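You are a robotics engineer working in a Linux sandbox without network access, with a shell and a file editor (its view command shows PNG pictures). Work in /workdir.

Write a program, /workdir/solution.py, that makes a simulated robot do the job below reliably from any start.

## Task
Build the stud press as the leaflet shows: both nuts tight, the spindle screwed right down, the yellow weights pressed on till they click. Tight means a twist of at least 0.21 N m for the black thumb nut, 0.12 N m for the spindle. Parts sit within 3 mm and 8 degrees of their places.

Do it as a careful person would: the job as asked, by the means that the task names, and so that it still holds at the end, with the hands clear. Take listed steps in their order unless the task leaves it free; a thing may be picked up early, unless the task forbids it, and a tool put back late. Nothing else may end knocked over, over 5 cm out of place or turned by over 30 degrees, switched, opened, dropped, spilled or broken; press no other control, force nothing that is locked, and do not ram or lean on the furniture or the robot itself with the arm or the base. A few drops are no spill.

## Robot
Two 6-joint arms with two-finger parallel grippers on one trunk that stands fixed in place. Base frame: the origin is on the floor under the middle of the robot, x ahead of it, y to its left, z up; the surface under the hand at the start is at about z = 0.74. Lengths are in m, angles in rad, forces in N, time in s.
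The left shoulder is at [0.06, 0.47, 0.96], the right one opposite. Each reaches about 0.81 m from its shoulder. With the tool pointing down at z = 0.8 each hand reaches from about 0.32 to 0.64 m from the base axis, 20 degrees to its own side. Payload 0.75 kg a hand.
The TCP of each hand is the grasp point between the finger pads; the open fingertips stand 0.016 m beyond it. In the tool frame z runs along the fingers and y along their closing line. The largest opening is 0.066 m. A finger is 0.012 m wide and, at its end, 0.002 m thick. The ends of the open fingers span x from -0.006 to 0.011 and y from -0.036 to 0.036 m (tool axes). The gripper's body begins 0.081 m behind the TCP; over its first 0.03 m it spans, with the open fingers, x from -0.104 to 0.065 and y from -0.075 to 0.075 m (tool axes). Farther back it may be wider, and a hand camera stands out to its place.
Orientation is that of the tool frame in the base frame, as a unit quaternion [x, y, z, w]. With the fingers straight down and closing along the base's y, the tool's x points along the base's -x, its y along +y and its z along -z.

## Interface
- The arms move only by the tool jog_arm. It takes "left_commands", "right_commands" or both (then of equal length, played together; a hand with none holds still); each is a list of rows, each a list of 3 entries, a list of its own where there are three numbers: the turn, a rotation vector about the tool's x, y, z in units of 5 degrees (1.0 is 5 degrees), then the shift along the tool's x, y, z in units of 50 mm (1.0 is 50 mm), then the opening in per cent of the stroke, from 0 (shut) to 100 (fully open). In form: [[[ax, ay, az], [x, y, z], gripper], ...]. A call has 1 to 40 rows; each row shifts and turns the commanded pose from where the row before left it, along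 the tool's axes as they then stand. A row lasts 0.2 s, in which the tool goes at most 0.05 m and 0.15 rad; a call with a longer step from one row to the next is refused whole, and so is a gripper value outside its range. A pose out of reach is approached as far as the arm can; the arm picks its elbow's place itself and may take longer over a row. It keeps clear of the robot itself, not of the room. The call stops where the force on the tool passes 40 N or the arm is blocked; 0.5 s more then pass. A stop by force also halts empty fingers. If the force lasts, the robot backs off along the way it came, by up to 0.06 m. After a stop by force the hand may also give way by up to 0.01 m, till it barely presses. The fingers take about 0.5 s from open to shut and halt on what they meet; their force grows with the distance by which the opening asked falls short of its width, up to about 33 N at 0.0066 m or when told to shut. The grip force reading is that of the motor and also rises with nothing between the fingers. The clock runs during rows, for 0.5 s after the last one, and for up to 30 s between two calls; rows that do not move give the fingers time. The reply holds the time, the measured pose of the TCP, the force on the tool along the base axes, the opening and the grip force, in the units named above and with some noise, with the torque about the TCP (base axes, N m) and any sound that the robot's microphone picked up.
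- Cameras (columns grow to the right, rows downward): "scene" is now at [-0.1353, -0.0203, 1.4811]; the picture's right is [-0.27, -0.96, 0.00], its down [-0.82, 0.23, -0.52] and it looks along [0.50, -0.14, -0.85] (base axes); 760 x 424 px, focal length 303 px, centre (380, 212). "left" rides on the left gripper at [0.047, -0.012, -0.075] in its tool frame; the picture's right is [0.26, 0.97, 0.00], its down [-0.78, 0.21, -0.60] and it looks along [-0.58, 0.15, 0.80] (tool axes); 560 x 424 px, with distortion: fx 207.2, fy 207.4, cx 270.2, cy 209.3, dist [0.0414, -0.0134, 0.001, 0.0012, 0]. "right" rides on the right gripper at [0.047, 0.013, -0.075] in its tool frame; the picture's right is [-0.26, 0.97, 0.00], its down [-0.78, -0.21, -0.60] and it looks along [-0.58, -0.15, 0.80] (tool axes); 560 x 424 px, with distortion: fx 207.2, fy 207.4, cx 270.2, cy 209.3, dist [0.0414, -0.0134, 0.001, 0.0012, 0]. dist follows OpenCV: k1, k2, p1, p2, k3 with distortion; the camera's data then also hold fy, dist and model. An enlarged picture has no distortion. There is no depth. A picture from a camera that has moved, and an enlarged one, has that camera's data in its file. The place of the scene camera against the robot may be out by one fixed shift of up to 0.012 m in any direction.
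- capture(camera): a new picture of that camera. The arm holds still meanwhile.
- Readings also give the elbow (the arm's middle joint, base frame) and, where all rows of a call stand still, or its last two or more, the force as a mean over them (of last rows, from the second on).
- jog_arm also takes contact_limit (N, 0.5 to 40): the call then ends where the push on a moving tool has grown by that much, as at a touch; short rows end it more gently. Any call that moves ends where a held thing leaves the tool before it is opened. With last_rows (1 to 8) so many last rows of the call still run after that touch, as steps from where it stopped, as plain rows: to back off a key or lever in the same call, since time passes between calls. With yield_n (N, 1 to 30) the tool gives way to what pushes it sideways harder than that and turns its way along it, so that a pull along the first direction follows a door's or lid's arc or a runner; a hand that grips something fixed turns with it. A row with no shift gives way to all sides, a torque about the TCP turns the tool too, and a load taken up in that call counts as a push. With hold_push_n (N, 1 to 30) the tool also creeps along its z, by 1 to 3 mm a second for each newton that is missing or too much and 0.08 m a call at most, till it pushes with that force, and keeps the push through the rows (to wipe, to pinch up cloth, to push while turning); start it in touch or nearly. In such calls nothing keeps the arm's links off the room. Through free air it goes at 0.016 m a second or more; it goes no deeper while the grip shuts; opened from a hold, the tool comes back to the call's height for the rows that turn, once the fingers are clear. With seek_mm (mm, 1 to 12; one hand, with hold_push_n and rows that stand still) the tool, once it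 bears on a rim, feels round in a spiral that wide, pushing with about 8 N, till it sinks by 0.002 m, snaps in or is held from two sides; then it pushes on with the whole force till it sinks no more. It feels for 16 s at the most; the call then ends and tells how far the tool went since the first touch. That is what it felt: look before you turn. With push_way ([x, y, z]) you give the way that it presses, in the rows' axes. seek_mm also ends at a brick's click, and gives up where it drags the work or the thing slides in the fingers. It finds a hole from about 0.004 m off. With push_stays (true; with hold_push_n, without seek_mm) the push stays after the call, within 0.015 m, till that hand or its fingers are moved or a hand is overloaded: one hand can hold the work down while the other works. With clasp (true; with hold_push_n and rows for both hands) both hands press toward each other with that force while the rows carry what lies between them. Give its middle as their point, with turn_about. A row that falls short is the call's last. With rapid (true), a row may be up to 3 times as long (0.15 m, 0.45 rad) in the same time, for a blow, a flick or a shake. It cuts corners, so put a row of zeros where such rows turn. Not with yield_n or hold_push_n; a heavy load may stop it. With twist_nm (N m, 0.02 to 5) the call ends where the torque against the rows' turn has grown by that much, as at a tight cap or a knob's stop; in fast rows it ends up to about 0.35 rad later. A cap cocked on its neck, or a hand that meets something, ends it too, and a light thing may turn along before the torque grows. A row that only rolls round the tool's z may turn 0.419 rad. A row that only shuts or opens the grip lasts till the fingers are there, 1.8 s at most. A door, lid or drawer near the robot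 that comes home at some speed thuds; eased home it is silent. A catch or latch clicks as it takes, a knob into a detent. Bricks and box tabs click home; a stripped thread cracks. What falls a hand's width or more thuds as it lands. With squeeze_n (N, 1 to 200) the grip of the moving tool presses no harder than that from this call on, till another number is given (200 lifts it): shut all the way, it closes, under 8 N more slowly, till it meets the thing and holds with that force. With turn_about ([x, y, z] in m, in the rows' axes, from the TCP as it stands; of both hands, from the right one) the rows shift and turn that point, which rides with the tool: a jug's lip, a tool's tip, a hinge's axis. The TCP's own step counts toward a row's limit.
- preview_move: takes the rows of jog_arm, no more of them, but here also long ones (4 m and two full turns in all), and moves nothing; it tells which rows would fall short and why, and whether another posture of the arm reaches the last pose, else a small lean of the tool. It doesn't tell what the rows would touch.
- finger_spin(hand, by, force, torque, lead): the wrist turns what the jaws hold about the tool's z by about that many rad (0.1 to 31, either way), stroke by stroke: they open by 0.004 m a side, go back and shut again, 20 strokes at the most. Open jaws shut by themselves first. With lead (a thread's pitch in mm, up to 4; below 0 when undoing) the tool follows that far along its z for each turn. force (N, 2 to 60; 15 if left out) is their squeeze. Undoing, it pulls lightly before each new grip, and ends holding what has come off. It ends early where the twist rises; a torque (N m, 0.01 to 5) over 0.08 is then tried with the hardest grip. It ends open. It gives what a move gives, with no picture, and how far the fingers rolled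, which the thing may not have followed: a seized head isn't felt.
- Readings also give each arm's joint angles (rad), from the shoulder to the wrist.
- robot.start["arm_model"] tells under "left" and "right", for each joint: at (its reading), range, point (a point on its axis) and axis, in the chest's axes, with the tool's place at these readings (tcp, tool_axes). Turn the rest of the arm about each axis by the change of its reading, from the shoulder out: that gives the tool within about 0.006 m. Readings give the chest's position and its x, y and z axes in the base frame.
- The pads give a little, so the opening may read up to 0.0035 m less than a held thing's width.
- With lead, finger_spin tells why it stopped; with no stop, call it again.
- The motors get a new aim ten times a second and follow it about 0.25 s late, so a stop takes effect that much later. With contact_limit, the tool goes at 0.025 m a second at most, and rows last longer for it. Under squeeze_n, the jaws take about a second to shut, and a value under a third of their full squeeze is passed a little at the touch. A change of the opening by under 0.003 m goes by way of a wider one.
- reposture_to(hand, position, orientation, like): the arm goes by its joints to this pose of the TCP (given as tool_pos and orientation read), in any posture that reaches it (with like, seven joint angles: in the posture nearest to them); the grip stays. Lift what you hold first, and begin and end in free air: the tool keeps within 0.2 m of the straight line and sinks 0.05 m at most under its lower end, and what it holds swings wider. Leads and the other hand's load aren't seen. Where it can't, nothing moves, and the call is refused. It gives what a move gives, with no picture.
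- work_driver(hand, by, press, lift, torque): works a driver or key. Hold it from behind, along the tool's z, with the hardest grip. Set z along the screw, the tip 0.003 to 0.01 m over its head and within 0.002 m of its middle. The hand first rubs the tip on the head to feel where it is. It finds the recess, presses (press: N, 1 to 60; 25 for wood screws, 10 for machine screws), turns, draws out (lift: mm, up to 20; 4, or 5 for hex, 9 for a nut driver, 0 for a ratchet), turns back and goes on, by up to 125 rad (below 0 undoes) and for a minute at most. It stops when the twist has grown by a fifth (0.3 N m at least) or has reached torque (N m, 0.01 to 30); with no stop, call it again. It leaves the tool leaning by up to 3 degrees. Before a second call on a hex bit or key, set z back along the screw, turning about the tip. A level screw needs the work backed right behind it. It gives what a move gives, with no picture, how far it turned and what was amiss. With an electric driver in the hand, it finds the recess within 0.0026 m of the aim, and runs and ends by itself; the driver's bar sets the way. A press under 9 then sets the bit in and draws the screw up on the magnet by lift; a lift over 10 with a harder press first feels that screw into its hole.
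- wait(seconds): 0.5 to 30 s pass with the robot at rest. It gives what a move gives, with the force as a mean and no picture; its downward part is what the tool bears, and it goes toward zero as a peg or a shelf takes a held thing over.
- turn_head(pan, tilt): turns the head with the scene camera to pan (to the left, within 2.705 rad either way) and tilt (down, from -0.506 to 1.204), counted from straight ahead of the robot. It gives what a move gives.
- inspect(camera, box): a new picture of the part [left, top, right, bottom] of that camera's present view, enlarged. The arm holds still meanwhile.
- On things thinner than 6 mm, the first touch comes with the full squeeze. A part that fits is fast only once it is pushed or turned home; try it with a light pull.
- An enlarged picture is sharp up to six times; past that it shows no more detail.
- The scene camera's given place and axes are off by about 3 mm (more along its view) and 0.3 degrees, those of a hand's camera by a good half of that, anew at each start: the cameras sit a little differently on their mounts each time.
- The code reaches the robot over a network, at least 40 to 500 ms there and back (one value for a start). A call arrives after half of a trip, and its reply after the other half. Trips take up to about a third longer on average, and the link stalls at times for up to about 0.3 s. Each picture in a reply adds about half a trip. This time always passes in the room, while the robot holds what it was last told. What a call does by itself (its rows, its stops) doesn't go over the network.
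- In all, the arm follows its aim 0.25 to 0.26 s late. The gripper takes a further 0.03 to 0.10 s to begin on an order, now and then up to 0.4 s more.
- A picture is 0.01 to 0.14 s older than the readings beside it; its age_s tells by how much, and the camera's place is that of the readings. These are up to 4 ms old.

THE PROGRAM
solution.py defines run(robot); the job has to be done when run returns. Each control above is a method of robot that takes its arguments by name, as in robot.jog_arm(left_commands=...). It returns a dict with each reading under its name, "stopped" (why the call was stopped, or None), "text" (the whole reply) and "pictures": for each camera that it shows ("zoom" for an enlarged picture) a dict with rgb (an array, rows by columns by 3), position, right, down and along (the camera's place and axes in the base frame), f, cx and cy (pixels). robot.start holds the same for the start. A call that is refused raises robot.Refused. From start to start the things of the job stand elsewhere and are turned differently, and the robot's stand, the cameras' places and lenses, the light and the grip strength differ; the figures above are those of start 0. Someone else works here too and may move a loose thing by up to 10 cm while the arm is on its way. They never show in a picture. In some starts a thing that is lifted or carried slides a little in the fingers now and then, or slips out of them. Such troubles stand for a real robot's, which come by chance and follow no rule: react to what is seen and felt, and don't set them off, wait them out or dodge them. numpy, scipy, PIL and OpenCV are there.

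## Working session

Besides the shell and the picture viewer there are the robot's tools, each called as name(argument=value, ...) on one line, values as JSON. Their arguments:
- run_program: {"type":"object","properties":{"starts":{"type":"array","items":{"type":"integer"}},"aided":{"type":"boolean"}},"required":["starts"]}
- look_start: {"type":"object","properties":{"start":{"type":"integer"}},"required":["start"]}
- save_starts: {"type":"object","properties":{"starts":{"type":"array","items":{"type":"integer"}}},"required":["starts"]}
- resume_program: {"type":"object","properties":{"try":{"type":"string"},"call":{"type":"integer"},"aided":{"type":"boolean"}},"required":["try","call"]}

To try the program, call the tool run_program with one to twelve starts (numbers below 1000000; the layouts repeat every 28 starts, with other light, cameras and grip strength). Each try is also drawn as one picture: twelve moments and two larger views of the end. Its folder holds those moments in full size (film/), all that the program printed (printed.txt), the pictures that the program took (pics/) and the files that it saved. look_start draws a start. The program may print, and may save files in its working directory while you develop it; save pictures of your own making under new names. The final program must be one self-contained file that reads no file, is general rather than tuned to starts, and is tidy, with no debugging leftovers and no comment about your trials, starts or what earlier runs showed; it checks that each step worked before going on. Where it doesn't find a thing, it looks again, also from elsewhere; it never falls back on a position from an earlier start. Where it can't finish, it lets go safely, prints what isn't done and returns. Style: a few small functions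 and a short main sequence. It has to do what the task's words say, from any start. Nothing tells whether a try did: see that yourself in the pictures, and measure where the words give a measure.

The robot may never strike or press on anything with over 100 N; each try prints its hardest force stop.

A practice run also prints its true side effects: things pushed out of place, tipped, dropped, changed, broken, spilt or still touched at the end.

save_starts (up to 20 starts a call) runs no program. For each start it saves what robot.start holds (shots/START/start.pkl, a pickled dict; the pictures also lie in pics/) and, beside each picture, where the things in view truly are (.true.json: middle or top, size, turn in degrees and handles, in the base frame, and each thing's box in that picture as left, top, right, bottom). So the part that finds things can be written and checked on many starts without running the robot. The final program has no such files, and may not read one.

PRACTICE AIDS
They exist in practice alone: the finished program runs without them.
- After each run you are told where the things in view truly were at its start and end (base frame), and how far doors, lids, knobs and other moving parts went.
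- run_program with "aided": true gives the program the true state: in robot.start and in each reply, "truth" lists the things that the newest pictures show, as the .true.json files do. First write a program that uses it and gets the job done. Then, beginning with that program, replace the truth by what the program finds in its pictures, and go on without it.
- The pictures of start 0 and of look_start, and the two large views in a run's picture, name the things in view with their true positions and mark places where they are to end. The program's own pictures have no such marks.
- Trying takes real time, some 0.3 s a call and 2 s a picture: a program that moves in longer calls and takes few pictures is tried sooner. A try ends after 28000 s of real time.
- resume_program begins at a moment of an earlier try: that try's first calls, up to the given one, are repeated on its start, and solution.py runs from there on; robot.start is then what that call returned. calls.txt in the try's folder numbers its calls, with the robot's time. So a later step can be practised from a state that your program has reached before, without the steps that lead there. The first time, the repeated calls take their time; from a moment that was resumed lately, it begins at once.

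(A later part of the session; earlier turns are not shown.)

```bash
cd /workdir; ls; ls src dev; wc -l src/*.py dev/*.py; cat build.sh; cat py
```

```text
__pycache__
build.sh
dev
old
ortho.py
pics
py
runs
sheet.py
shots
solution.py
src
start0
tr.py
dev:
__pycache__
base.py
data.py
dims.py
harness.py
kin.py
lib.py
mont.py
off.py
plot.py
rec.py
see.py
sysid.py
t_all.sh
t_find.py
tex.py
tex2.py
x1.py
x10.py
x11.py
x12.py
x2.py
x3.py
x4.py
x5.py
x6.py
x7.py
x8.py
x9.py

src:
a_math.py
b_view.py
c_shape.py
d_parts.py
e_arm.py
f_calib.py
g_find.py
h_cell.py
i_grip.py
j_bed.py
k_fit.py
l_screw.py
m_main.py
   112 src/a_math.py
   197 src/b_view.py
   222 src/c_shape.py
    52 src/d_parts.py
   248 src/e_arm.py
    51 src/f_calib.py
   186 src/g_find.py
   206 src/h_cell.py
   203 src/i_grip.py
   117 src/j_bed.py
   162 src/k_fit.py
    88 src/l_screw.py
    59 src/m_main.py
    43 dev/base.py
     9 dev/data.py
    17 dev/dims.py
    70 dev/harness.py
    71 dev/kin.py
    31 dev/lib.py
    13 dev/mont.py
    10 dev/off.py
    15 dev/plot.py
    14 dev/rec.py
     5 dev/see.py
    22 dev/sysid.py
    19 dev/t_find.py
    42 dev/tex.py
    49 dev/tex2.py
    52 dev/x1.py
    27 dev/x10.py
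    62 dev/x11.py
    15 dev/x12.py
    26 dev/x2.py
    17 dev/x3.py
    15 dev/x4.py
     6 dev/x5.py
     6 dev/x6.py
     9 dev/x7.py
    32 dev/x8.py
    24 dev/x9.py
  2624 total
#!/bin/bash
# usage: build.sh main_file  -> solution.py
cd /workdir; cat src/[a-y]_*.py "$@" > solution.py; python3 -m py_compile solution.py
#!/bin/bash
cd /workdir; PYTHONPATH=/workdir/dev:$PYTHONPATH exec python3 "$@"
```

```bash
cd /workdir; cat src/a_math.py src/b_view.py
```

```text
"""Builds the stud press of the leaflet with both arms.

The grain of the bench, mapped once by the scene camera, is the reference by which the hand
cameras find where the hands truly are. Parts are found by colour, measured by fitting their
edges, and looked at again before each grip, in the fingers, and after each fitting.
"""
import itertools
from functools import cached_property, lru_cache

import cv2
import numpy as np
from scipy.optimize import least_squares
from scipy.spatial import ConvexHull
from scipy.stats import qmc

cv2.setNumThreads(1)
MM = 0.001
DEG = np.pi / 180
BENCH = 0.74
EX, EY, EZ = np.eye(3)


class Trouble(Exception):
    """A step did not work."""


# ---------------------------------------------------------------- poses (4 x 4 matrices)

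def rot(vector):
    return cv2.Rodrigues(np.asarray(vector, float))[0]


def rotvec(R):
    skew = np.array([R[2, 1] - R[1, 2], R[0, 2] - R[2, 0], R[1, 0] - R[0, 1]]) / 2
    sine, cosine = np.linalg.norm(skew), (np.trace(R) - 1) / 2
    if cosine < -0.9:
        return cv2.Rodrigues(np.ascontiguousarray(R))[0].ravel()
    return skew * (np.arctan2(sine, cosine) / sine if sine > 1e-9 else 1)


def pose(position=(0, 0, 0), R=None):
    T = np.eye(4)
    T[:3, 3] = position
    if R is not None:
        T[:3, :3] = R
    return T


def turned(axis, angle):
    return pose(R=rot(np.asarray(axis) * angle))


def upright(x, y, z=BENCH, yaw=0.0):
    return pose((x, y, z), rot(EZ * yaw))


def inverse(T):
    return pose(-T[:3, :3].T @ T[:3, 3], T[:3, :3].T)


def carry(T, points):
    return np.asarray(points) @ T[:3, :3].T + T[:3, 3]


def nudged(T, step):
    """T shifted by step[:3] and turned by step[3:] about its own origin, in base axes."""
    return pose(T[:3, 3] + step[:3], rot(step[3:]) @ T[:3, :3])


def difference(A, B):
    """The step that takes B to A."""
    return np.r_[A[:3, 3] - B[:3, 3], rotvec(A[:3, :3] @ B[:3, :3].T)]


def raised(T, height):
    return pose(T[:3, 3] + EZ * height, T[:3, :3])


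def unit(v):
    return v / np.maximum(np.linalg.norm(v, axis=-1, keepdims=True), 1e-12)


def norm(v):
    return float(np.linalg.norm(v))


def heading(T):
    return float(np.arctan2(T[1, 0], T[0, 0]))


def lean(T):
    return float(np.arccos(np.clip(T[2, 2], -1, 1)))


def wrapped(angle, period=2 * np.pi):
    return (angle + period / 2) % period - period / 2


def square_axes(columns):
    u, _, vt = np.linalg.svd(np.column_stack(columns))
    return u @ vt


def from_quaternion(q):
    q = np.asarray(q, float)
    return rot(unit(q[:3]) * 2 * np.arctan2(norm(q[:3]), q[3]))


def pointing_down(position, yaw=0.0, tilt=(0, 0)):
    """A tool pose with the fingers down, then leant by the horizontal rotation vector tilt."""
    return pose(position, rot([*tilt, 0]) @ rot(EZ * yaw) @ np.diag([-1.0, 1, -1]))


# ---------------------------------------------------------------- pictures and the bench map

COLOURS = {  # ranges of the logarithms of red / green, blue / green, blue / red and brightness
    "green": (-0.12, 0.085, -0.12, 0.075, -1, 1, -2, 0.6),
    "shade": (-0.12, 0.2, -0.12, 0.2, -1, 1, -2, -0.22),
    "blue": (-0.6, 0.2, 0.13, 1.2, 0.12, 2, -2, 0.5),
    "red": (0.45, 3, -0.35, 0.4, -3, 0, -2, 1),
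    "yellow": (0.1, 0.55, -3, -0.4, -3, -0.6, -0.45, 1.5),
    "brass": (0.11, 0.6, -0.9, 0.06, -1.3, -0.1, -2, 0.8),
    "wood": (0.22, 0.55, -0.3, 0.03, -0.8, -0.25, -0.8, 0.8),
    "black": (0.06, 0.3, 0.05, 0.33, -0.16, 0.17, -3, -0.05),
    "steel": (0.06, 0.33, 0.04, 0.3, -0.22, 0.13, -1.1, 1.5),
    "white": (-0.1, 0.33, -0.08, 0.33, -0.35, 0.3, 0.3, 2),
}


class View:
    """A picture with its lens and its camera pose T."""

    def __init__(self, picture):
        self.picture, self.rgb = picture, np.ascontiguousarray(picture["rgb"])
        self.T = pose(picture["position"], square_axes([picture[k] for k in ("right", "down", "along")]))
        self.focal = np.array([picture["f"], picture.get("fy", picture["f"])])
        self.centre = np.array([picture["cx"], picture["cy"]])
        self.dist = np.array(picture.get("dist", np.zeros(5)), float)
        self.size = np.array(self.rgb.shape[1::-1])
        self.blocked = np.zeros(self.rgb.shape[:2], np.uint8)

    @property
    def eye(self):
        return self.T[:3, 3]

    @cached_property
    def tone(self):
        return np.log(blur(self.rgb.astype(np.float32), 0.6) + 20)

    @cached_property
    def bench_tone(self):
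        pixels = self.project(np.mgrid[0.27:0.6:0.01, -0.42:0.36:0.01, BENCH:1].reshape(3, -1).T)
        tones = sample(self.tone, pixels[self.shows(pixels)])
        return np.median(tones - tones[:, 1:2], 0) + np.median(tones[:, 1])

    @cached_property
    def green(self):
        r, g, b = cv2.split(blur(self.tone, 1) - self.bench_tone)
        return ((abs(r - g) < 0.09) & (abs(b - g) < 0.09) & (g > -1) & (self.blocked == 0)).astype(np.uint8)

    @cached_property
    def light(self):
        """The bench's brightness round each eighth pixel."""
        green, width = self.green[::8, ::8].astype(np.float32), self.focal[0] / 100
        light = (self.tone[::8, ::8] - self.bench_tone).mean(-1) * green
        return (blur(light, width) + 0.03 * light.sum() / (green.sum() + 1)) / (blur(green, width) + 0.03)

    def tinted(self, pixels, colours):
        """Whether the pixels show one of the colours, judged against the bench's own."""
        r, g, b = np.moveaxis(sample(self.tone, pixels) - self.bench_tone, -1, 0)
        tint = np.stack([r - g, b - g, b - r, (r + g + b) / 3 - sample(self.light, pixels / 8)], -1)
        found = [((tint > COLOURS[c][::2]) & (tint < COLOURS[c][1::2])).all(-1) for c in colours]
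        return np.any(found, 0) & self.shows(pixels)

    def project(self, points):
        local = (np.asarray(points) - self.eye) @ self.T[:3, :3]
        depth = np.maximum(local[..., 2], 1e-4)
        x, y = (np.clip(local[..., k] / depth, -1.6, 1.6) for k in (0, 1))
        if self.dist.any():
            k1, k2, p1, p2, k3 = self.dist
            r2 = x * x + y * y
            gain = 1 + r2 * (k1 + r2 * (k2 + r2 * k3))
            x, y = (x * gain + 2 * p1 * x * y + p2 * (r2 + 2 * x * x),
                    y * gain + 2 * p2 * x * y + p1 * (r2 + 2 * y * y))
        return np.stack([x, y], -1) * self.focal + self.centre

    def shows(self, pixels, margin=2):
        inside = ((pixels >= margin) & (pixels <= self.size - 1 - margin)).all(-1)
        return inside & (sample(self.blocked, pixels, cv2.INTER_NEAREST) == 0)


def sample(image, pixels, method=cv2.INTER_LINEAR):
    pixels = np.asarray(pixels, np.float32)
    if pixels.size == 0:
        return np.zeros(pixels.shape[:-1] + image.shape[2:], image.dtype)
    where = pixels if pixels.ndim == 3 else pixels.reshape(1, -1, 2)
    return cv2.remap(image, where, None, method, borderMode=cv2.BORDER_REPLICATE).reshape(pixels.shape[:-1] + image.shape[2:])


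def blur(image, sigma):
    return cv2.GaussianBlur(image, (0, 0), sigma)


def on_bench(T, rays):
    """Where rays (camera axes) from the camera pose T meet the bench."""
    rays = rays @ T[:3, :3].T
    return T[:3, 3] + rays * (BENCH - T[2, 3]) / rays[..., 2:]


def peak_offset(a, b, c):
    return 0.5 * (a - c) / np.minimum(a - 2 * b + c, -1e-9)


class BenchMap:
    """The grain of the bench top, at one cell a millimetre."""
    CORNER, CELLS, PATCH = np.array([0.15, -0.68]), (660, 1300), 17

    def __init__(self, view):
        self.grain, self.bare = self.flatten(view, tuple(slice(0, n) for n in self.CELLS))

    def point(self, row, column):
        return np.stack([self.CORNER[0] + row * MM, self.CORNER[1] + column * MM, BENCH + 0 * row], -1)

    def cell(self, point):
        return np.round((np.asarray(point)[..., :2] - self.CORNER) / MM).astype(int)

    def window(self, point, reach):
        return tuple(slice(int(np.clip(c - reach / MM, 0, n - 9)), int(np.clip(c + reach / MM, 9, n)))
                     for c, n in zip(self.cell(point), self.CELLS))

    def flatten(self, view, window):
        pixels = view.project(self.point(*np.mgrid[window]))
        mask = sample(cv2.erode(view.green, np.ones((5, 5), np.uint8), borderValue=0), pixels, cv2.INTER_NEAREST)
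        mask = (mask & view.shows(pixels)).astype(np.float32)
        shade = sample(np.log(view.rgb.sum(-1, dtype=np.float32) + 10), pixels)

        def mean(values, sigma):
            return blur(values * mask, sigma) / (blur(mask, sigma) + 1e-6)

        grain = (mean(shade, 0.9) - mean(shade, 3.5)) * mask
        return grain / np.sqrt(mean(grain * grain, 8) + 1e-5), mask

    def matches(self, view, search):
        """Rays of the view (camera axes) and the points of the map that they show."""
        window = self.window(view.eye, min(1.5 * (view.eye[2] - BENCH), 0.36))
        grain, mask = self.flatten(view, window)
        half, wide = self.PATCH, self.PATCH + search
        usable = cv2.blur(mask * self.bare[window], (2 * half + 1,) * 2)[half:-half:12, half:-half:12] > 0.6
        spots = np.argwhere(usable) * 12 + half
        seen, mapped = [], []
        for i, j in spots[::len(spots) // 150 + 1]:
            row, column = i + window[0].start, j + window[1].start
            if min(row, column, self.CELLS[0] - 1 - row, self.CELLS[1] - 1 - column) < wide:
                continue
            fit = cv2.matchTemplate(self.grain[row - wide:row + wide + 1, column - wide:column + wide + 1],
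                                    grain[i - half:i + half + 1, j - half:j + half + 1], cv2.TM_CCOEFF_NORMED)
            _, best, _, (b, a) = cv2.minMaxLoc(fit)
            if best > 0.4 and 0 < min(a, b) and max(a, b) < 2 * search:
                shift = [a + peak_offset(*fit[a - 1:a + 2, b]) - search,
                         b + peak_offset(*fit[a, b - 1:b + 2]) - search, 0]
                seen.append(self.point(row, column))
                mapped.append(seen[-1] + np.array(shift) * MM)
        if len(seen) < 15:
            return None
        seen, mapped = np.array(seen, float), np.array(mapped, float)
        _, agree = cv2.findHomography(seen[:, :2] / MM, mapped[:, :2] / MM, cv2.RANSAC, 1 + search / 40)
        if agree is None or agree.sum() < max(15, 0.3 * len(seen)):
            return None
        agree = agree.ravel() > 0
        return carry(inverse(view.T), seen[agree]), mapped[agree]

    def locate(self, view, searches):
        """Corrects the view's pose by the grain and gives the matches, or None if too few show."""
        for search in searches:
            found = self.matches(view, search)
            if found is None:
                return None
            rays, points = found
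            trust = np.r_[[1 / MM] * 3, [4 / DEG] * 3] * (0.5 if search < 10 else 0.005)
            step = least_squares(
                lambda s: np.r_[(on_bench(nudged(view.T, s), rays) - points)[:, :2].ravel() / MM, s * trust],
                np.zeros(6), x_scale=MM, loss="soft_l1", f_scale=0.4, max_nfev=8).x
            view.T = nudged(view.T, step)
        return found


def stitched(wide, tiles):
    """One view, five times as fine as the wide one, from enlarged pictures of the same camera."""
    spans = [np.array([wide.centre + (corner - tile.centre) * wide.focal / tile.focal
                       for corner in (np.zeros(2), tile.size - 1)]) * 5 for tile in tiles]
    origin = np.min(spans, (0, 1))
    size = tuple((np.max(spans, (0, 1)) - origin).astype(int) + 1)
    view = View(dict(wide.picture, rgb=np.zeros((*size[::-1], 3), np.uint8)))
    view.T, view.focal, view.centre = wide.T, 5 * wide.focal, 5 * wide.centre - origin

    def placed(source, image):
        scale = view.focal / source.focal
        warp = np.column_stack([np.diag(scale), view.centre - scale * source.centre])
        return cv2.warpAffine(image.astype(np.float32), warp, size)

    coarse, total, weights = placed(wide, wide.rgb), 0, 0
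    for tile in tiles:
        inside = cv2.distanceTransform(np.pad(np.ones(tile.rgb.shape[:2], np.uint8), 1), cv2.DIST_C, 3)[1:-1, 1:-1]
        weight, rgb = placed(tile, np.clip(inside - 1, 0, 15))[..., None], placed(tile, tile.rgb)
        total, weights = total + weight * rgb * (weight * coarse).sum((0, 1)) / (weight * rgb).sum((0, 1)), weights + weight
    view.rgb = np.where(weights > 0, total / np.maximum(weights, 1e-6), coarse).clip(0, 255).astype(np.uint8)
    view.bench_tone = wide.bench_tone
    return view
```

```bash
cd /workdir; cat src/c_shape.py src/d_parts.py
```

```text
# ---------------------------------------------------------------- shapes, and fitting them to pictures

FAR = 25 * MM


def ring(radius, count):
    angles = np.arange(count) * 2 * np.pi / count
    return radius * np.column_stack([np.cos(angles), np.sin(angles), np.zeros(count)])


def spaced(a, b, step):
    count = int(norm(b - a) / step) + 1
    return a + (b - a) * (np.arange(count)[:, None] + 0.5) / count


class Solid:
    """A convex body, given by its corners (in mm)."""

    def __init__(self, corners):
        self.corners = np.asarray(corners, float) * MM
        hull = ConvexHull(self.corners)
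        self.planes = np.unique(hull.equations.round(7), axis=0)
        self.ridges = [self.corners[np.delete(hull.simplices[k], j)] for k, j in np.argwhere(hull.neighbors >= 0)
                       if hull.neighbors[k, j] > k
                       and hull.equations[k, :3] @ hull.equations[hull.neighbors[k, j], :3] < 0.99]
        self.edge_points = [spaced(a, b, 2 * MM) for a, b in self.ridges]

    def outline(self, eye):
        return [(points, np.tile(unit(b - a), (len(points), 1)))
                for points, (a, b) in zip(self.edge_points, self.ridges)]

    def filling(self):
        """Points spread through the body, a little inside it."""
        low, high = self.corners.min(0), self.corners.max(0)
        points = low + (high - low) * qmc.Halton(3, scramble=False).random(int(np.sort(high - low)[1:].prod() / 12e-6) + 9)
        return points[(points @ self.planes[:, :3].T + self.planes[:, 3]).max(-1) < -0.8 * MM]

    def hides(self, points, eye):
        at_points = points @ self.planes[:, :3].T + self.planes[:, 3] + 0.15 * MM
        at_eye = self.planes[:, :3] @ eye + self.planes[:, 3] + 0.15 * MM
        crossing = at_points / (at_points - at_eye + 1e-12)
        enter = np.where(at_points > at_eye, crossing, 0).max(-1).clip(0)
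        leave = np.where(at_points < at_eye, crossing, 1).min(-1).clip(None, 1)
        return enter < leave


def brick(length, width, low, high, x=0, y=0):
    return Solid([(x + a * length / 2, y + b * width / 2, z) for a in (-1, 1) for b in (-1, 1) for z in (low, high)])


def circle(centre, radius):
    points = ring(radius, max(16, int(2 * np.pi * radius / (1.5 * MM))))
    return centre + points, unit(np.cross(EZ, points))


class Round(Solid):
    """An upright cylinder whose top edge may be bevelled."""

    def __init__(self, diameter, low, high, x=0, y=0, bevel=0.0, sunk=False):
        super().__init__(np.vstack([ring(diameter / 2, 12) + (x, y, z) for z in (low, high - bevel)]
                                   + [ring(diameter / 2 - bevel, 12) + (x, y, high)]))
        self.radius, self.ends = diameter / 2 * MM, np.array([(x, y, low), (x, y, high - bevel)]) * MM
        self.circles = [circle(self.ends[1] + EZ * bevel * MM, self.radius - bevel * MM)]
        self.circles += [] if sunk else [circle(self.ends[0], self.radius)]

    def outline(self, eye):
        toward = (eye - self.ends[0]) * (1, 1, 0)
        if norm(toward) < 1.5 * self.radius:
            return self.circles
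        angle, line = np.arccos(self.radius / norm(toward)), spaced(*self.ends, 1.5 * MM)
        return self.circles + [(line + rot(EZ * a) @ unit(toward) * self.radius, np.tile(EZ, (len(line), 1)))
                               for a in (angle, -angle)]


class Ball(Solid):
    def __init__(self, diameter, height):
        self.radius, self.centre = diameter / 2 * MM, EZ * height * MM
        levels = np.linspace(-height, diameter / 2 - 0.5, 6)
        super().__init__(np.vstack([ring(np.sqrt(diameter ** 2 / 4 - z * z), 10) + EZ * (height + z) for z in levels]))

    def outline(self, eye):
        toward, sine = unit(eye - self.centre), self.radius / norm(eye - self.centre)
        across = unit(np.cross(toward, (0.6, 0.8, 0.001)))
        axes = np.array([across, np.cross(toward, across), toward])
        points, tangents = circle(EZ * self.radius * sine, self.radius * np.sqrt(1 - sine * sine))
        points = self.centre + points @ axes
        return [(points[points[:, 2] > 0], (tangents @ axes)[points[:, 2] > 0])]


class Shape:
    """A rigid thing: convex solids, and rims (diameter, height, x, y in mm) of holes in their top faces."""

    def __init__(self, *solids, rims=()):
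        self.solids = solids
        self.rims = [circle(np.array([x, y, z]) * MM, d / 2 * MM) for d, z, x, y in rims]
        self.corners = np.vstack([solid.corners for solid in solids])
        self.low, self.high = self.corners.min(0), self.corners.max(0)
        self.middle = (self.low + self.high) / 2
        self.radius = np.linalg.norm(self.corners - self.middle, axis=1).max()
        self.skin = np.vstack([self.corners] + [points[::2] for solid in solids for points in solid.edge_points])
        self.planes = np.vstack([solid.planes for solid in solids])
        self.firsts = np.cumsum([0] + [len(solid.planes) for solid in solids[:-1]])

    @cached_property
    def filling(self):
        points = np.vstack([solid.filling() for solid in self.solids])
        return points[np.linspace(0, len(points) - 1, min(len(points), 110)).astype(int)]

    def distances(self, points):
        return np.maximum.reduceat(points @ self.planes[:, :3].T + self.planes[:, 3], self.firsts, 1).min(1)

    def distance(self, points):
        near = ((points > self.low - FAR) & (points < self.high + FAR)).all(1)
        return self.distances(points[near]).min(initial=FAR)

    def hides(self, T, points, eye):
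        points, eye = carry(inverse(T), points), carry(inverse(T), eye)
        hidden = np.zeros(len(points), bool)
        near = np.linalg.norm(np.cross(unit(points - eye), self.middle - eye), axis=1) < self.radius
        if near.any():
            hidden[near] = np.any([solid.hides(points[near], eye) for solid in self.solids], 0)
        return hidden

    def outline(self, T, view, others=()):
        """The points of the edges that the view shows, and their directions, in base axes."""
        eye = carry(inverse(T), view.eye)
        edges = self.rims + [edge for solid in self.solids for edge in solid.outline(eye)]
        points, tangents = carry(T, np.vstack([e[0] for e in edges])), np.vstack([e[1] for e in edges]) @ T[:3, :3].T
        keep = view.shows(view.project(points), 3) & (np.linalg.norm(np.cross(tangents, unit(points - view.eye)), axis=1) > 0.2)
        for shape, place in [(self, T), *others]:
            keep[keep] = ~shape.hides(place, points[keep], view.eye)
        return points[keep], tangents[keep]


def clearance(shape, T, other, U):
    """The gap between two shapes, FAR at the most and below 0 where they overlap."""
    between = inverse(T) @ U
    middle = carry(between, other.middle)
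    if norm(middle - middle.clip(shape.low, shape.high)) > other.radius + FAR:
        return FAR
    return min(shape.distance(carry(between, other.skin)), other.distance(carry(inverse(between), shape.skin)))


class Edges:
    """How sharply a view changes across the outline of a shape, at steps along each normal."""
    STEP = 0.5

    def __init__(self, shape, T, view, others, reach):
        points, tangents = shape.outline(T, view, others)
        points, tangents = points[::len(points) // 250 + 1], tangents[::len(points) // 250 + 1]
        pixels = view.project(points)
        along = unit(view.project(points + tangents * 1e-4) - pixels)
        normals = along[:, ::-1] * (1, -1)
        slopes = np.column_stack([((view.project(points + axis * 1e-4) - pixels) * normals).sum(1) / 1e-4
                                  for axis in np.eye(3)])
        self.slopes = np.hstack([slopes, np.cross(points - T[:3, 3], slopes)])
        self.scale = np.linalg.norm(slopes, axis=1)
        half = int((reach * np.median(self.scale) if len(points) else 0) / self.STEP) + 8
        self.offsets = np.arange(-half, half + 1) * self.STEP
        spots = pixels[:, None] + normals[:, None] * self.offsets[:, None]
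        change = sum(sample(view.tone, spots + (along * side + normals * 0.7)[:, None])
                     - sample(view.tone, spots + (along * side - normals * 0.7)[:, None]) for side in (-1, 0, 1))
        self.change = np.linalg.norm(change, axis=-1) / 3 * view.shows(spots)
        self.strength = self.change / (self.change + 0.15)

    def scores(self, steps, tolerance):
        index = np.rint((steps @ self.slopes.T - self.offsets[0]) / self.STEP).astype(int)
        width = int(tolerance * np.median(self.scale) / self.STEP) * 2 + 3
        wide = cv2.blur(cv2.dilate(self.strength, np.ones((1, width), np.uint8)), (width - 2, 1))
        return wide[np.arange(len(wide)), index.clip(0, len(self.offsets) - 1)].sum(1)

    def nearest(self, step, spread):
        """For each point the offset of the best edge near where step puts it, and that edge's strength."""
        a, b, c = self.change[:, :-2], self.change[:, 1:-1], self.change[:, 2:]
        peaks = self.offsets[1:-1] + peak_offset(a, b, c).clip(-0.5, 0.5) * self.STEP
        width = np.hypot(spread * self.scale, 0.5)[:, None]
        merit = (self.strength[:, 1:-1] * ((b >= a) & (b > c))
                 * np.exp(-0.5 * ((peaks - (self.slopes @ step)[:, None]) / width) ** 2))
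        best = np.arange(len(merit)), merit.argmax(1)
        return peaks[best], merit[best]


def spreads(xy, z=0.0, tilt=0.0, yaw=0.0):
    """How far a pose may be off, in mm and degrees."""
    return np.diag([xy * MM, xy * MM, z * MM, tilt * DEG, tilt * DEG, yaw * DEG])


@lru_cache(maxsize=None)
def scatter(dimensions):
    return 2 * qmc.Halton(dimensions, scramble=False).random(100 * dimensions) - 1


def fit(shape, T, views, spread, others=(), rounds=3):
    """The pose near T (within the columns of spread) whose edges the views show best, and how well (0 to 1)."""
    spread = spread[:, abs(spread).sum(0) > 0]
    amounts, start, quality = np.zeros(spread.shape[1]), T, 0.0
    for turn in range(rounds):
        size = 0.3 ** turn
        reach = size * (abs(spread[:3]).max() + abs(spread[3:]).max() * shape.radius) * 1.5
        edges = [e for e in (Edges(shape, T, view, others, reach) for view in views) if len(e.slopes) > 3]
        if not edges:
            return T, 0.0
        slopes, step = np.vstack([e.slopes for e in edges]) @ spread, np.zeros(len(amounts))
        for part in (1, 0.5, 0.25) if turn < 2 else ():
            trials = np.vstack([step, step + size * part * scatter(len(step))])
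            step = trials[sum(e.scores(trials @ spread.T, reach * part / 16) for e in edges).argmax()]
        for width in np.array([1, 0.6, 0.35, 0.25]) * max(reach / 12, 0.7 * MM):
            offsets, weights = np.hstack([e.nearest(spread @ step, width) for e in edges])
            pull = slopes.T * weights ** 2 / 4
            step = np.linalg.solve(pull @ slopes + np.eye(len(step)), pull @ offsets - amounts)
        amounts, quality = amounts + step, float(weights.mean())
        T = nudged(start, spread @ amounts)
    return T, quality



def refit(shape, T, views, spread, others=()):
    """Like fit, but seeks farther round where the edges match only fairly."""
    near = fit(shape, T, views, spread, others)
    far = fit(shape, T, views, 3.5 * spread, others) if near[1] < 0.5 else near
    return fit(shape, far[0], views, spread, others) if far[1] > near[1] + 0.04 else near

# ---------------------------------------------------------------- the parts (mm, z up from each part's foot)

POST, PIN, PIN_ROW, ARM_PIN = 58, 26, 44, 48
DECK, SHOULDER, POST_TOP = 21.5, 121, 154
SIDES = (-1, 1)
SHAPES = {
    "bed": Shape(brick(169.5, 107.5, 0, DECK, 0, 6),
                 *[solid for s in SIDES for solid in (Round(13.7, DECK, SHOULDER, s * POST, bevel=1),
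                                                      Round(7.8, SHOULDER, POST_TOP, s * POST, bevel=1, sunk=True),
                                                      Round(5.8, DECK, 33.5, s * PIN, PIN_ROW, bevel=1.5))],
                 rims=[(13.1, DECK, 0, 0)]),
    "anvil": Shape(Round(24, 11, 25, bevel=1), Round(12, 0, 11, sunk=True)),
    "fence": Shape(brick(84, 18, 0, 15.7), rims=[(7.5, 15.7, s * PIN, 0) for s in SIDES]),
    "spring": Shape(Round(26, 0, 45, bevel=1), rims=[(15.2, 45, 0, 0)]),
    "bush": Shape(Round(26.7, 0, 4.5, bevel=0.5), Round(20, 4.5, 17, bevel=2), rims=[(14.8, 17, 0, 0)]),
    "ram plate": Shape(brick(151.5, 37.7, 0, 12), rims=[(13.1, 12, 0, 0)] + [(21.4, 12, s * POST, 0) for s in SIDES]),
    "punch": Shape(Round(22, 30, 50, bevel=1.5), Round(12, 0, 30, sunk=True)),
    "cross bar": Shape(brick(151.7, 31.8, 0, 14), Round(21.5, 12, 16, sunk=True),
                       rims=[(12.7, 16, 0, 0)] + [(9.2, 14, s * POST, 0) for s in SIDES]),
    "washer": Shape(Round(22, 0, 4, bevel=0.6), rims=[(9, 4, 0, 0)]),
    "nut": Shape(Round(27.6, 0, 14.3, bevel=0.7, sunk=True), rims=[(8.6, 14.3, 0, 0)]),
    "spindle": Shape(brick(115, 12, 63.5, 71), Round(21.5, 56.5, 74.5, bevel=1), Round(12, 0, 56.5, sunk=True),
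                     *[Round(5.8, 71, 82.5, s * ARM_PIN, bevel=1.5) for s in SIDES]),
    "weight": Shape(Ball(29.8, 11.5)),
    "block": Shape(brick(210, 56, 0, 42), rims=[(13, 42, x, 0) for x in (-60, 25, 80)]),
    "rest": Shape(brick(100, 40, 0, 4.5)),
}
PAINT = {"bed": ["blue"], "anvil": ["black"], "fence": ["white"], "spring": ["red"], "bush": ["brass", "yellow"],
         "ram plate": ["white", "steel"], "punch": ["steel", "black", "white", "shade"], "cross bar": ["blue"], "washer": ["steel", "white"],
         "nut": ["black"], "spindle": ["black", "steel"], "weight": ["yellow"], "block": ["wood"], "rest": ["wood", "brass"]}
TWICE = {"spring", "bush", "washer", "nut", "weight"}
FLAT = {"fence", "ram plate", "cross bar", "bed", "block"}
THREADED = {"nut", "spindle"}
ROUND = TWICE | {"anvil", "punch"}

TIP = 16.5
HAND_BODY = [brick(43, 153, -99, -70), brick(24, 48, -89, -66, 52), brick(72, 46, -139, -91, -75),
             brick(20, 30, -113, -82, -30), brick(80, 60, -240, -99)]
FOREARM = Shape(Round(76, -35, 260))
PLINTH = Shape(brick(400, 1300, 500, 835, -15))


@lru_cache(maxsize=None)
def hand_shape(gap, short=0):
    """The gripper in tool axes, with its fingers gap mm apart and short mm taken off their tips."""
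    sections = [(TIP - short, -2.5, 9.5, 0, 2), (-36, -20, 20, 4, 22), (-49, -25, 28, 5, 26), (-58, -28, 30, 6, 27),
                (-70, -21, 21, 7, 27)]
    fingers = [Solid([(x, side * (gap / 2 + y), z) for z, x0, x1, y0, y1 in part for x in (x0, x1) for y in (y0, y1)])
               for side in SIDES for part in (sections[:2], sections[1:])]
    return Shape(*fingers, *HAND_BODY)
```

```bash
cd /workdir; cat src/e_arm.py src/f_calib.py
```

```text
# ---------------------------------------------------------------- the arms

JOINTS = [0, 1, 3, 4, 5, 6]
DEAD_BAND = np.array([5.6, 15.3, 11, 3.4, 4.2, 6.2]) * 1e-3
SAG = np.array([0, -17, -12, 0, 1.5, 0]) * 1e-3
SAG_RANGE = np.array([3, 10, 9, 5, 5, 4]) * 1e-3
STROKE = 0.066


class Arm:
    """One arm: its kinematics, their calibration, and moves that allow for the joints' friction."""

    def __init__(self, robot, name):
        self.robot, self.name, self.side = robot, name, 1 if name == "left" else -1
        model, chest = robot.start["arm_model"][name], np.array(robot.start["chest position"])
        self.rest, self.limits = (np.array(model[k])[JOINTS] for k in ("at", "range"))
        self.axes = unit(np.array(model["axis"])[JOINTS])
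        self.points = np.array(model["point"])[JOINTS] + chest
        self.rest_tool = pose(model["tcp"] + chest, square_axes(model["tool_axes"]))
        self.read_mount = inverse(self.rest_tool) @ View(robot.start["pictures"][name]).T
        self.mount, self.offsets, self.fix = self.read_mount, np.zeros(6), np.eye(4)
        self.sag, self.opening, self.bench_tone = SAG, STROKE, None
        self.load, self.load_pose, self.hold, self.snapped = None, None, None, False
        self.note(robot.start)
        self.command, self.lost = self.q + SAG, np.ones(6, bool)

    def chain(self, q):
        """The tool pose at the joint angles q, with each joint's axis and a point on it."""
        R, t, axes, points = np.eye(3), np.zeros(3), np.empty((6, 3)), np.empty((6, 3))
        for k in range(6):
            axes[k], points[k] = R @ self.axes[k], R @ self.points[k] + t
            R = R @ rot(self.axes[k] * (q[k] - self.rest[k]))
            t = points[k] - R @ self.points[k]
        return pose(t, R) @ self.rest_tool, axes, points

    def jacobian(self, q):
        T, axes, points = self.chain(q)
        return T, np.vstack([np.cross(axes, T[:3, 3] - points).T, axes.T])

    def tool_at(self, q):
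        return self.fix @ self.chain(q + self.offsets)[0]

    @property
    def tool(self):
        return self.tool_at(self.q)

    def joints_for(self, T, q, stretch=0.985):
        """The readings near q that put the tool at T, or None if it is out of easy reach."""
        if self.stretch(T) > stretch:
            return None
        T = inverse(self.fix) @ T
        for _ in range(25):
            now, J = self.jacobian(q + self.offsets)
            step = np.linalg.solve(J.T @ J + 1e-6 * np.eye(6), J.T @ difference(T, now))
            q = q + step / max(1, abs(step).max() / 0.5)
            if abs(step).max() < 2e-4:
                q[5] = wrapped(q[5])
                inside = (q > self.limits[:, 0] + 0.06) & (q < self.limits[:, 1] - 0.06)
                return q if inside.all() and q[4] > 0.2 else None
        return None

    def posture(self, T):
        """The readings that put the tool at T in the arm's usual posture, or None."""
        q, out = np.array([0, 0.5, 1.1, 0, 1.4, 0]), self.outreach(T)
        if self.stretch(T) > 0.985 or norm(out[:2]) < 0.17:
            return None
        for k, now in ((0, lambda U: self.outreach(U)), (5, lambda U: U[:3, 0])):
            U, axes, _ = self.chain(q)
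            q[k] = np.arctan2(np.cross(now(U), now(T)) @ axes[k], np.cross(now(U), axes[k]) @ np.cross(now(T), axes[k]))
        return self.joints_for(T, q)

    def outreach(self, T):
        """From the shoulder to the wrist, with the tool at T."""
        return carry(inverse(self.fix) @ T @ inverse(self.rest_tool), self.points[4]) - self.points[1]

    def stretch(self, T):
        return norm(self.outreach(T)) / self.span

    def drawn_in(self, T):
        """T, moved toward the shoulder as far as it takes to reach it."""
        out = self.outreach(T)
        excess = norm(out[:2]) - np.sqrt((0.975 * self.span) ** 2 - out[2] ** 2)
        return pose(T[:3, 3] - unit(out * (1, 1, 0)) * max(excess, 0), T[:3, :3])

    def bodies(self, q, gap):
        """The shapes of hand, forearm and load, with their poses."""
        T, (_, _, points) = self.tool_at(q), self.chain(q + self.offsets)
        along = unit(points[3] - points[4])
        across = unit(np.cross(EZ, along))
        found = [(hand_shape(round(gap / MM), 3), T), (FOREARM, pose(points[4], np.column_stack([across, np.cross(along, across), along])))]
        return found + ([(self.load.shape, T @ self.load_pose)] if self.load else [])

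    @property
    def span(self):
        return norm(self.points[2] - self.points[1]) + norm(self.points[4] - self.points[2])

    def wound(self, q=None):
        """How far the wrist is rolled in the direction that screws things down."""
        return -self.side * (self.q if q is None else q)[5]

    def joints_behind(self, T, q, turn_noise):
        """Joint readings q, sharpened by the tool pose T that was read with them."""
        now, J = self.jacobian(q)
        weights = np.r_[[1 / 6e-5] * 3, [1 / turn_noise] * 3][:, None] ** 2
        return q + np.linalg.solve(J.T @ (weights * J) + np.eye(6) / 6e-4 ** 2,
                                   (weights * J).T @ difference(T, now))

    def note(self, reply):
        self.reply = reply
        read = pose(self.read("tool_pos"), from_quaternion(self.read("orientation")))
        self.q = self.joints_behind(read, self.read("joint angles")[JOINTS], 7e-4)
        self.gap = float(self.read("finger_gap"))
        return reply

    def read(self, what):
        return np.array(self.reply[f"{self.name}_{what}"])

    def play(self, rows, **options):
        """Runs rows (turn, shift); says whether they ran to their end."""
        percent = float(np.clip(100 * self.opening / STROKE, 0, 100))
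        rows = [[list(turn / (5 * DEG)), list(shift / 0.05), percent] for turn, shift in rows]
        stopped = self.note(self.robot.jog_arm(**{self.name + "_commands": rows}, **options))["stopped"]
        self.snapped |= any(sound in self.reply["text"].partition("heard")[2] for sound in ("snap", "click"))
        if stopped or "hold_push_n" in options or "out of reach" in self.reply["text"]:
            self.command, self.lost = self.q + self.sag, np.ones(6, bool)
        return not stopped

    def stand(self, count=1, **options):
        return self.play([(np.zeros(3), np.zeros(3))] * count, **options)

    def push(self, force):
        return self.stand(10, hold_push_n=force, push_way=list(-self.tool[2, :3]))

    def roll(self, by, rate=0.4, **options):
        count = int(abs(by) / rate) + 1
        self.command = self.command - np.eye(6)[5] * self.side * by
        return self.play([(EZ * by / count, np.zeros(3))] * count, **options)

    def follow(self, path, still=0, free=True, **options):
        """Goes through the joint readings in path, leading each joint by its dead band. Free moves teach the sag."""
        rows, aim, way, mark, turning = [], self.chain(self.command)[0], np.zeros(6), self.q, self.q
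        for q in path:
            now = np.where(abs(q - mark) > 6e-4, np.sign(q - mark), way)
            way, mark, turning = now, np.where(abs(q - mark) > 6e-4, q, mark), np.where(now == way, turning, mark)
            self.command = q + self.sag + 0.88 * way * DEAD_BAND
            step = difference(self.chain(self.command)[0], aim)
            count = int(max(norm(step[:3]) / 0.049, norm(step[3:]) / 0.149)) + 1
            for _ in range(count):
                rows.append((aim[:3, :3].T @ step[3:] / count, aim[:3, :3].T @ step[:3] / count))
                aim = nudged(aim, step / count)
        rows += [(np.zeros(3), np.zeros(3))] * still
        if not all(self.play(rows[begin:begin + 40], **options) for begin in range(0, len(rows), 40)):
            return False
        if free:
            lag, slid = self.command - self.sag - self.q, way * (self.q - turning) > 1.5e-3
            slid |= (way == 0) & (abs(self.q - turning) > 3e-3)
            miss = lag - np.where(slid, np.sign(self.q - turning) * DEAD_BAND, lag.clip(-DEAD_BAND, DEAD_BAND))
            miss *= np.where(self.lost, 1, 0.25 if len(path) < 3 else 0.6)
            sag = np.where(self.lost, self.sag, (self.sag + miss).clip(SAG - SAG_RANGE, SAG + SAG_RANGE))
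            self.command, self.sag, self.lost = self.command - miss + sag - self.sag, sag, self.lost & ~slid
        return True

    def line(self, goal, q=None, stride=0.03, end=None):
        """Joint readings for a straight move of the tool from q to goal, or None."""
        q = self.q if q is None else q
        end = self.joints_for(goal, q) if end is None else end
        if end is None:
            return None
        start, first, path = self.tool_at(q)[:3, 3], q, []
        count = int(max(norm(goal[:3, 3] - start) / stride, abs(end - q)[[0, 3, 5]].max() / 0.11,
                        norm(difference(goal, self.tool_at(q))[3:]) / 0.11)) + 1
        for part in np.arange(1, count) / count:
            between = first + part * (end - first)
            q = self.joints_for(pose(start + part * (goal[:3, 3] - start), self.tool_at(between)[:3, :3]), between, 1)
            if q is None:
                return None
            path.append(q)
        return path + [end]

    def move(self, goal, stride=0.03, **options):
        path = self.line(goal, stride=stride)
        if path is None:
            raise Trouble(f"the {self.name} hand can't reach there")
        return self.follow(path, **options)

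    def nudge(self, goal, scale, **options):
        """A short move to goal, give or take scale, with as few joints as may be: those at rest don't waver."""
        error, J = difference(goal, self.tool) / scale, self.jacobian(self.q)[1] / scale[:, None]
        for joints in ([1], [3, 5], [1, 3, 5], [3, 4, 5], [1, 3, 4, 5], [0, 1, 3, 4, 5]):
            step = np.zeros(6)
            step[joints] = np.linalg.lstsq(J[:, joints], error, rcond=None)[0]
            if norm(error - J @ step) < 0.9:
                return self.follow([self.q + step], **options)
        return self.move(goal, **options)

    def settle(self, goal, across, along, turn, tries=8):
        """Corrects until the tool is at goal, within so many mm across and up, and degrees."""
        scale = spreads(across, along, turn, turn).diagonal()
        for _ in range(tries):
            error = difference(goal, self.tool) / scale
            if max(norm(error[:2]), abs(error[2]), norm(error[3:])) < 1:
                return True
            self.nudge(goal, scale)
        return False

    def grip(self, opening, **options):
        self.opening = opening
        return self.stand(**options)

    @property
    def shape(self):
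        return hand_shape(round(self.gap / MM))

    def mask(self, view):
        for finger in self.shape.solids[:4]:
            pixels = view.project(carry(view.T @ inverse(self.mount), np.vstack(finger.edge_points)))
            cv2.fillConvexPoly(view.blocked, cv2.convexHull(pixels.round().astype(np.int32)), 1)
        view.blocked = cv2.dilate(view.blocked, np.ones((int(view.focal[0] / 80) * 2 + 3,) * 2, np.uint8))
        return view

    def snap(self):
        """A picture of the hand camera, posed by the calibrated arm."""
        view = View(self.robot.capture(camera=self.name)["pictures"][self.name])
        self.q = self.joints_behind(view.T @ inverse(self.read_mount), self.q, 1e-4)
        view.T = self.chain(self.q + self.offsets)[0] @ self.mount
        if self.bench_tone is not None:
            view.bench_tone = self.bench_tone
        return self.mask(view)

    def look(self, bench):
        """A picture of the hand camera, posed by the bench's grain, which also corrects the tool's pose."""
        view = self.snap()
        expected = view.T
        if not bench.locate(view, [5]):
            view.T = self.fix @ expected
        self.fix = view.T @ inverse(expected)
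        return view

    def zoom(self, view, point, radius):
        """An enlarged picture round a point, taken from where view was."""
        half = np.clip(radius * view.focal[0] / norm(point - view.eye) * 1.2, 36, 150) * np.array([4 / 3, 1])
        middle = np.clip(view.project(point), half, view.size - half)
        box = [int(v) for v in np.r_[middle - half, middle + half]]
        close = View(self.robot.inspect(camera=self.name, box=box)["pictures"]["zoom"])
        close.T = view.T
        return self.mask(close)


# ---------------------------------------------------------------- calibration

def scene_picture(robot, wide):
    """The bench as the scene camera shows it in enlarged pictures."""
    size, tiles = np.array([152, 85]), []
    top, bottom = wide.project([(0.75, 0, BENCH + 0.03), (0.2, 0, BENCH)])[:, 1]
    for row in np.linspace(top, bottom - size[1], int((bottom - top - 5) / (size[1] - 5)) + 1):
        x = on_bench(wide.T, np.r_[0, (row + size[1] - wide.centre[1]) / wide.focal[1], 1])[0]
        left, right = wide.project([(x + 0.05, 0.52, BENCH), (x + 0.05, -0.56, BENCH)])[:, 0]
        for column in np.linspace(left, right - size[0], int((right - left - 5) / (size[0] - 5)) + 1):
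            box = [int(v) for v in np.r_[column, row, (column, row) + size]]
            tiles.append(View(robot.inspect(camera="scene", box=box)["pictures"]["zoom"]))
    return stitched(wide, tiles)


def calibration_poses(arm):
    """Hand poses high over the bench that differ in place, roll and lean."""
    spots = [(0.33, 0.33, 0.00, 1.0, 0.0, 0.0), (0.43, 0.36, 0.00, -0.9, 0.0, -0.3),
             (0.44, 0.20, 0.02, -1.9, -0.3, -0.1), (0.33, 0.06, 0.00, -1.0, 0.0, 0.0),
             (0.31, 0.13, 0.01, 0.6, 0.35, 0.1), (0.36, 0.24, 0.02, 1.9, 0.0, 0.15)]
    s = arm.side
    return [pointing_down((x, s * y, BENCH + 0.21 + z), s * yaw, (s * a, b)) for x, y, z, yaw, a, b in spots]


def calibrate(arms, wide, shots):
    """Fits the scene camera's pose and each arm's joint offsets and camera mount to the shots."""
    spread = np.r_[[10 * MM] * 3, [0.3 * DEG] * 3,
                   np.tile(np.r_[[1 * DEG] * 3, [3 * DEG] * 3, [1.7 * MM] * 3, [0.17 * DEG] * 3], 2),
                   np.tile(np.r_[[0.2 * MM] * 3, [0.04 * DEG] * 3], len(shots))]
    pairs = [(rays[::len(rays) // 50 + 1], carry(inverse(wide.T), points)[::len(rays) // 50 + 1])
             for _, _, rays, points in shots]

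    def arm_terms(x, arm):
        terms = x[6 + 12 * arms.index(arm):]
        return terms[:6], nudged(arm.read_mount, terms[6:12])

    def misses(scaled):
        x, found = scaled * spread, [scaled]
        scene = nudged(wide.T, x[:6])
        for k, ((arm, q, _, _), (rays, scene_rays)) in enumerate(zip(shots, pairs)):
            offsets, mount = arm_terms(x, arm)
            camera = nudged(arm.chain(q + offsets)[0] @ mount, x[30 + 6 * k:36 + 6 * k])
            found.append((on_bench(camera, rays) - on_bench(scene, scene_rays))[:, :2].ravel() / (0.3 * MM))
        return np.concatenate(found)

    x = least_squares(misses, np.zeros(len(spread)), max_nfev=5, method="trf", x_scale=30.0).x * spread
    wide.T = nudged(wide.T, x[:6])
    for arm in arms:
        arm.offsets, arm.mount = arm_terms(x, arm)
```

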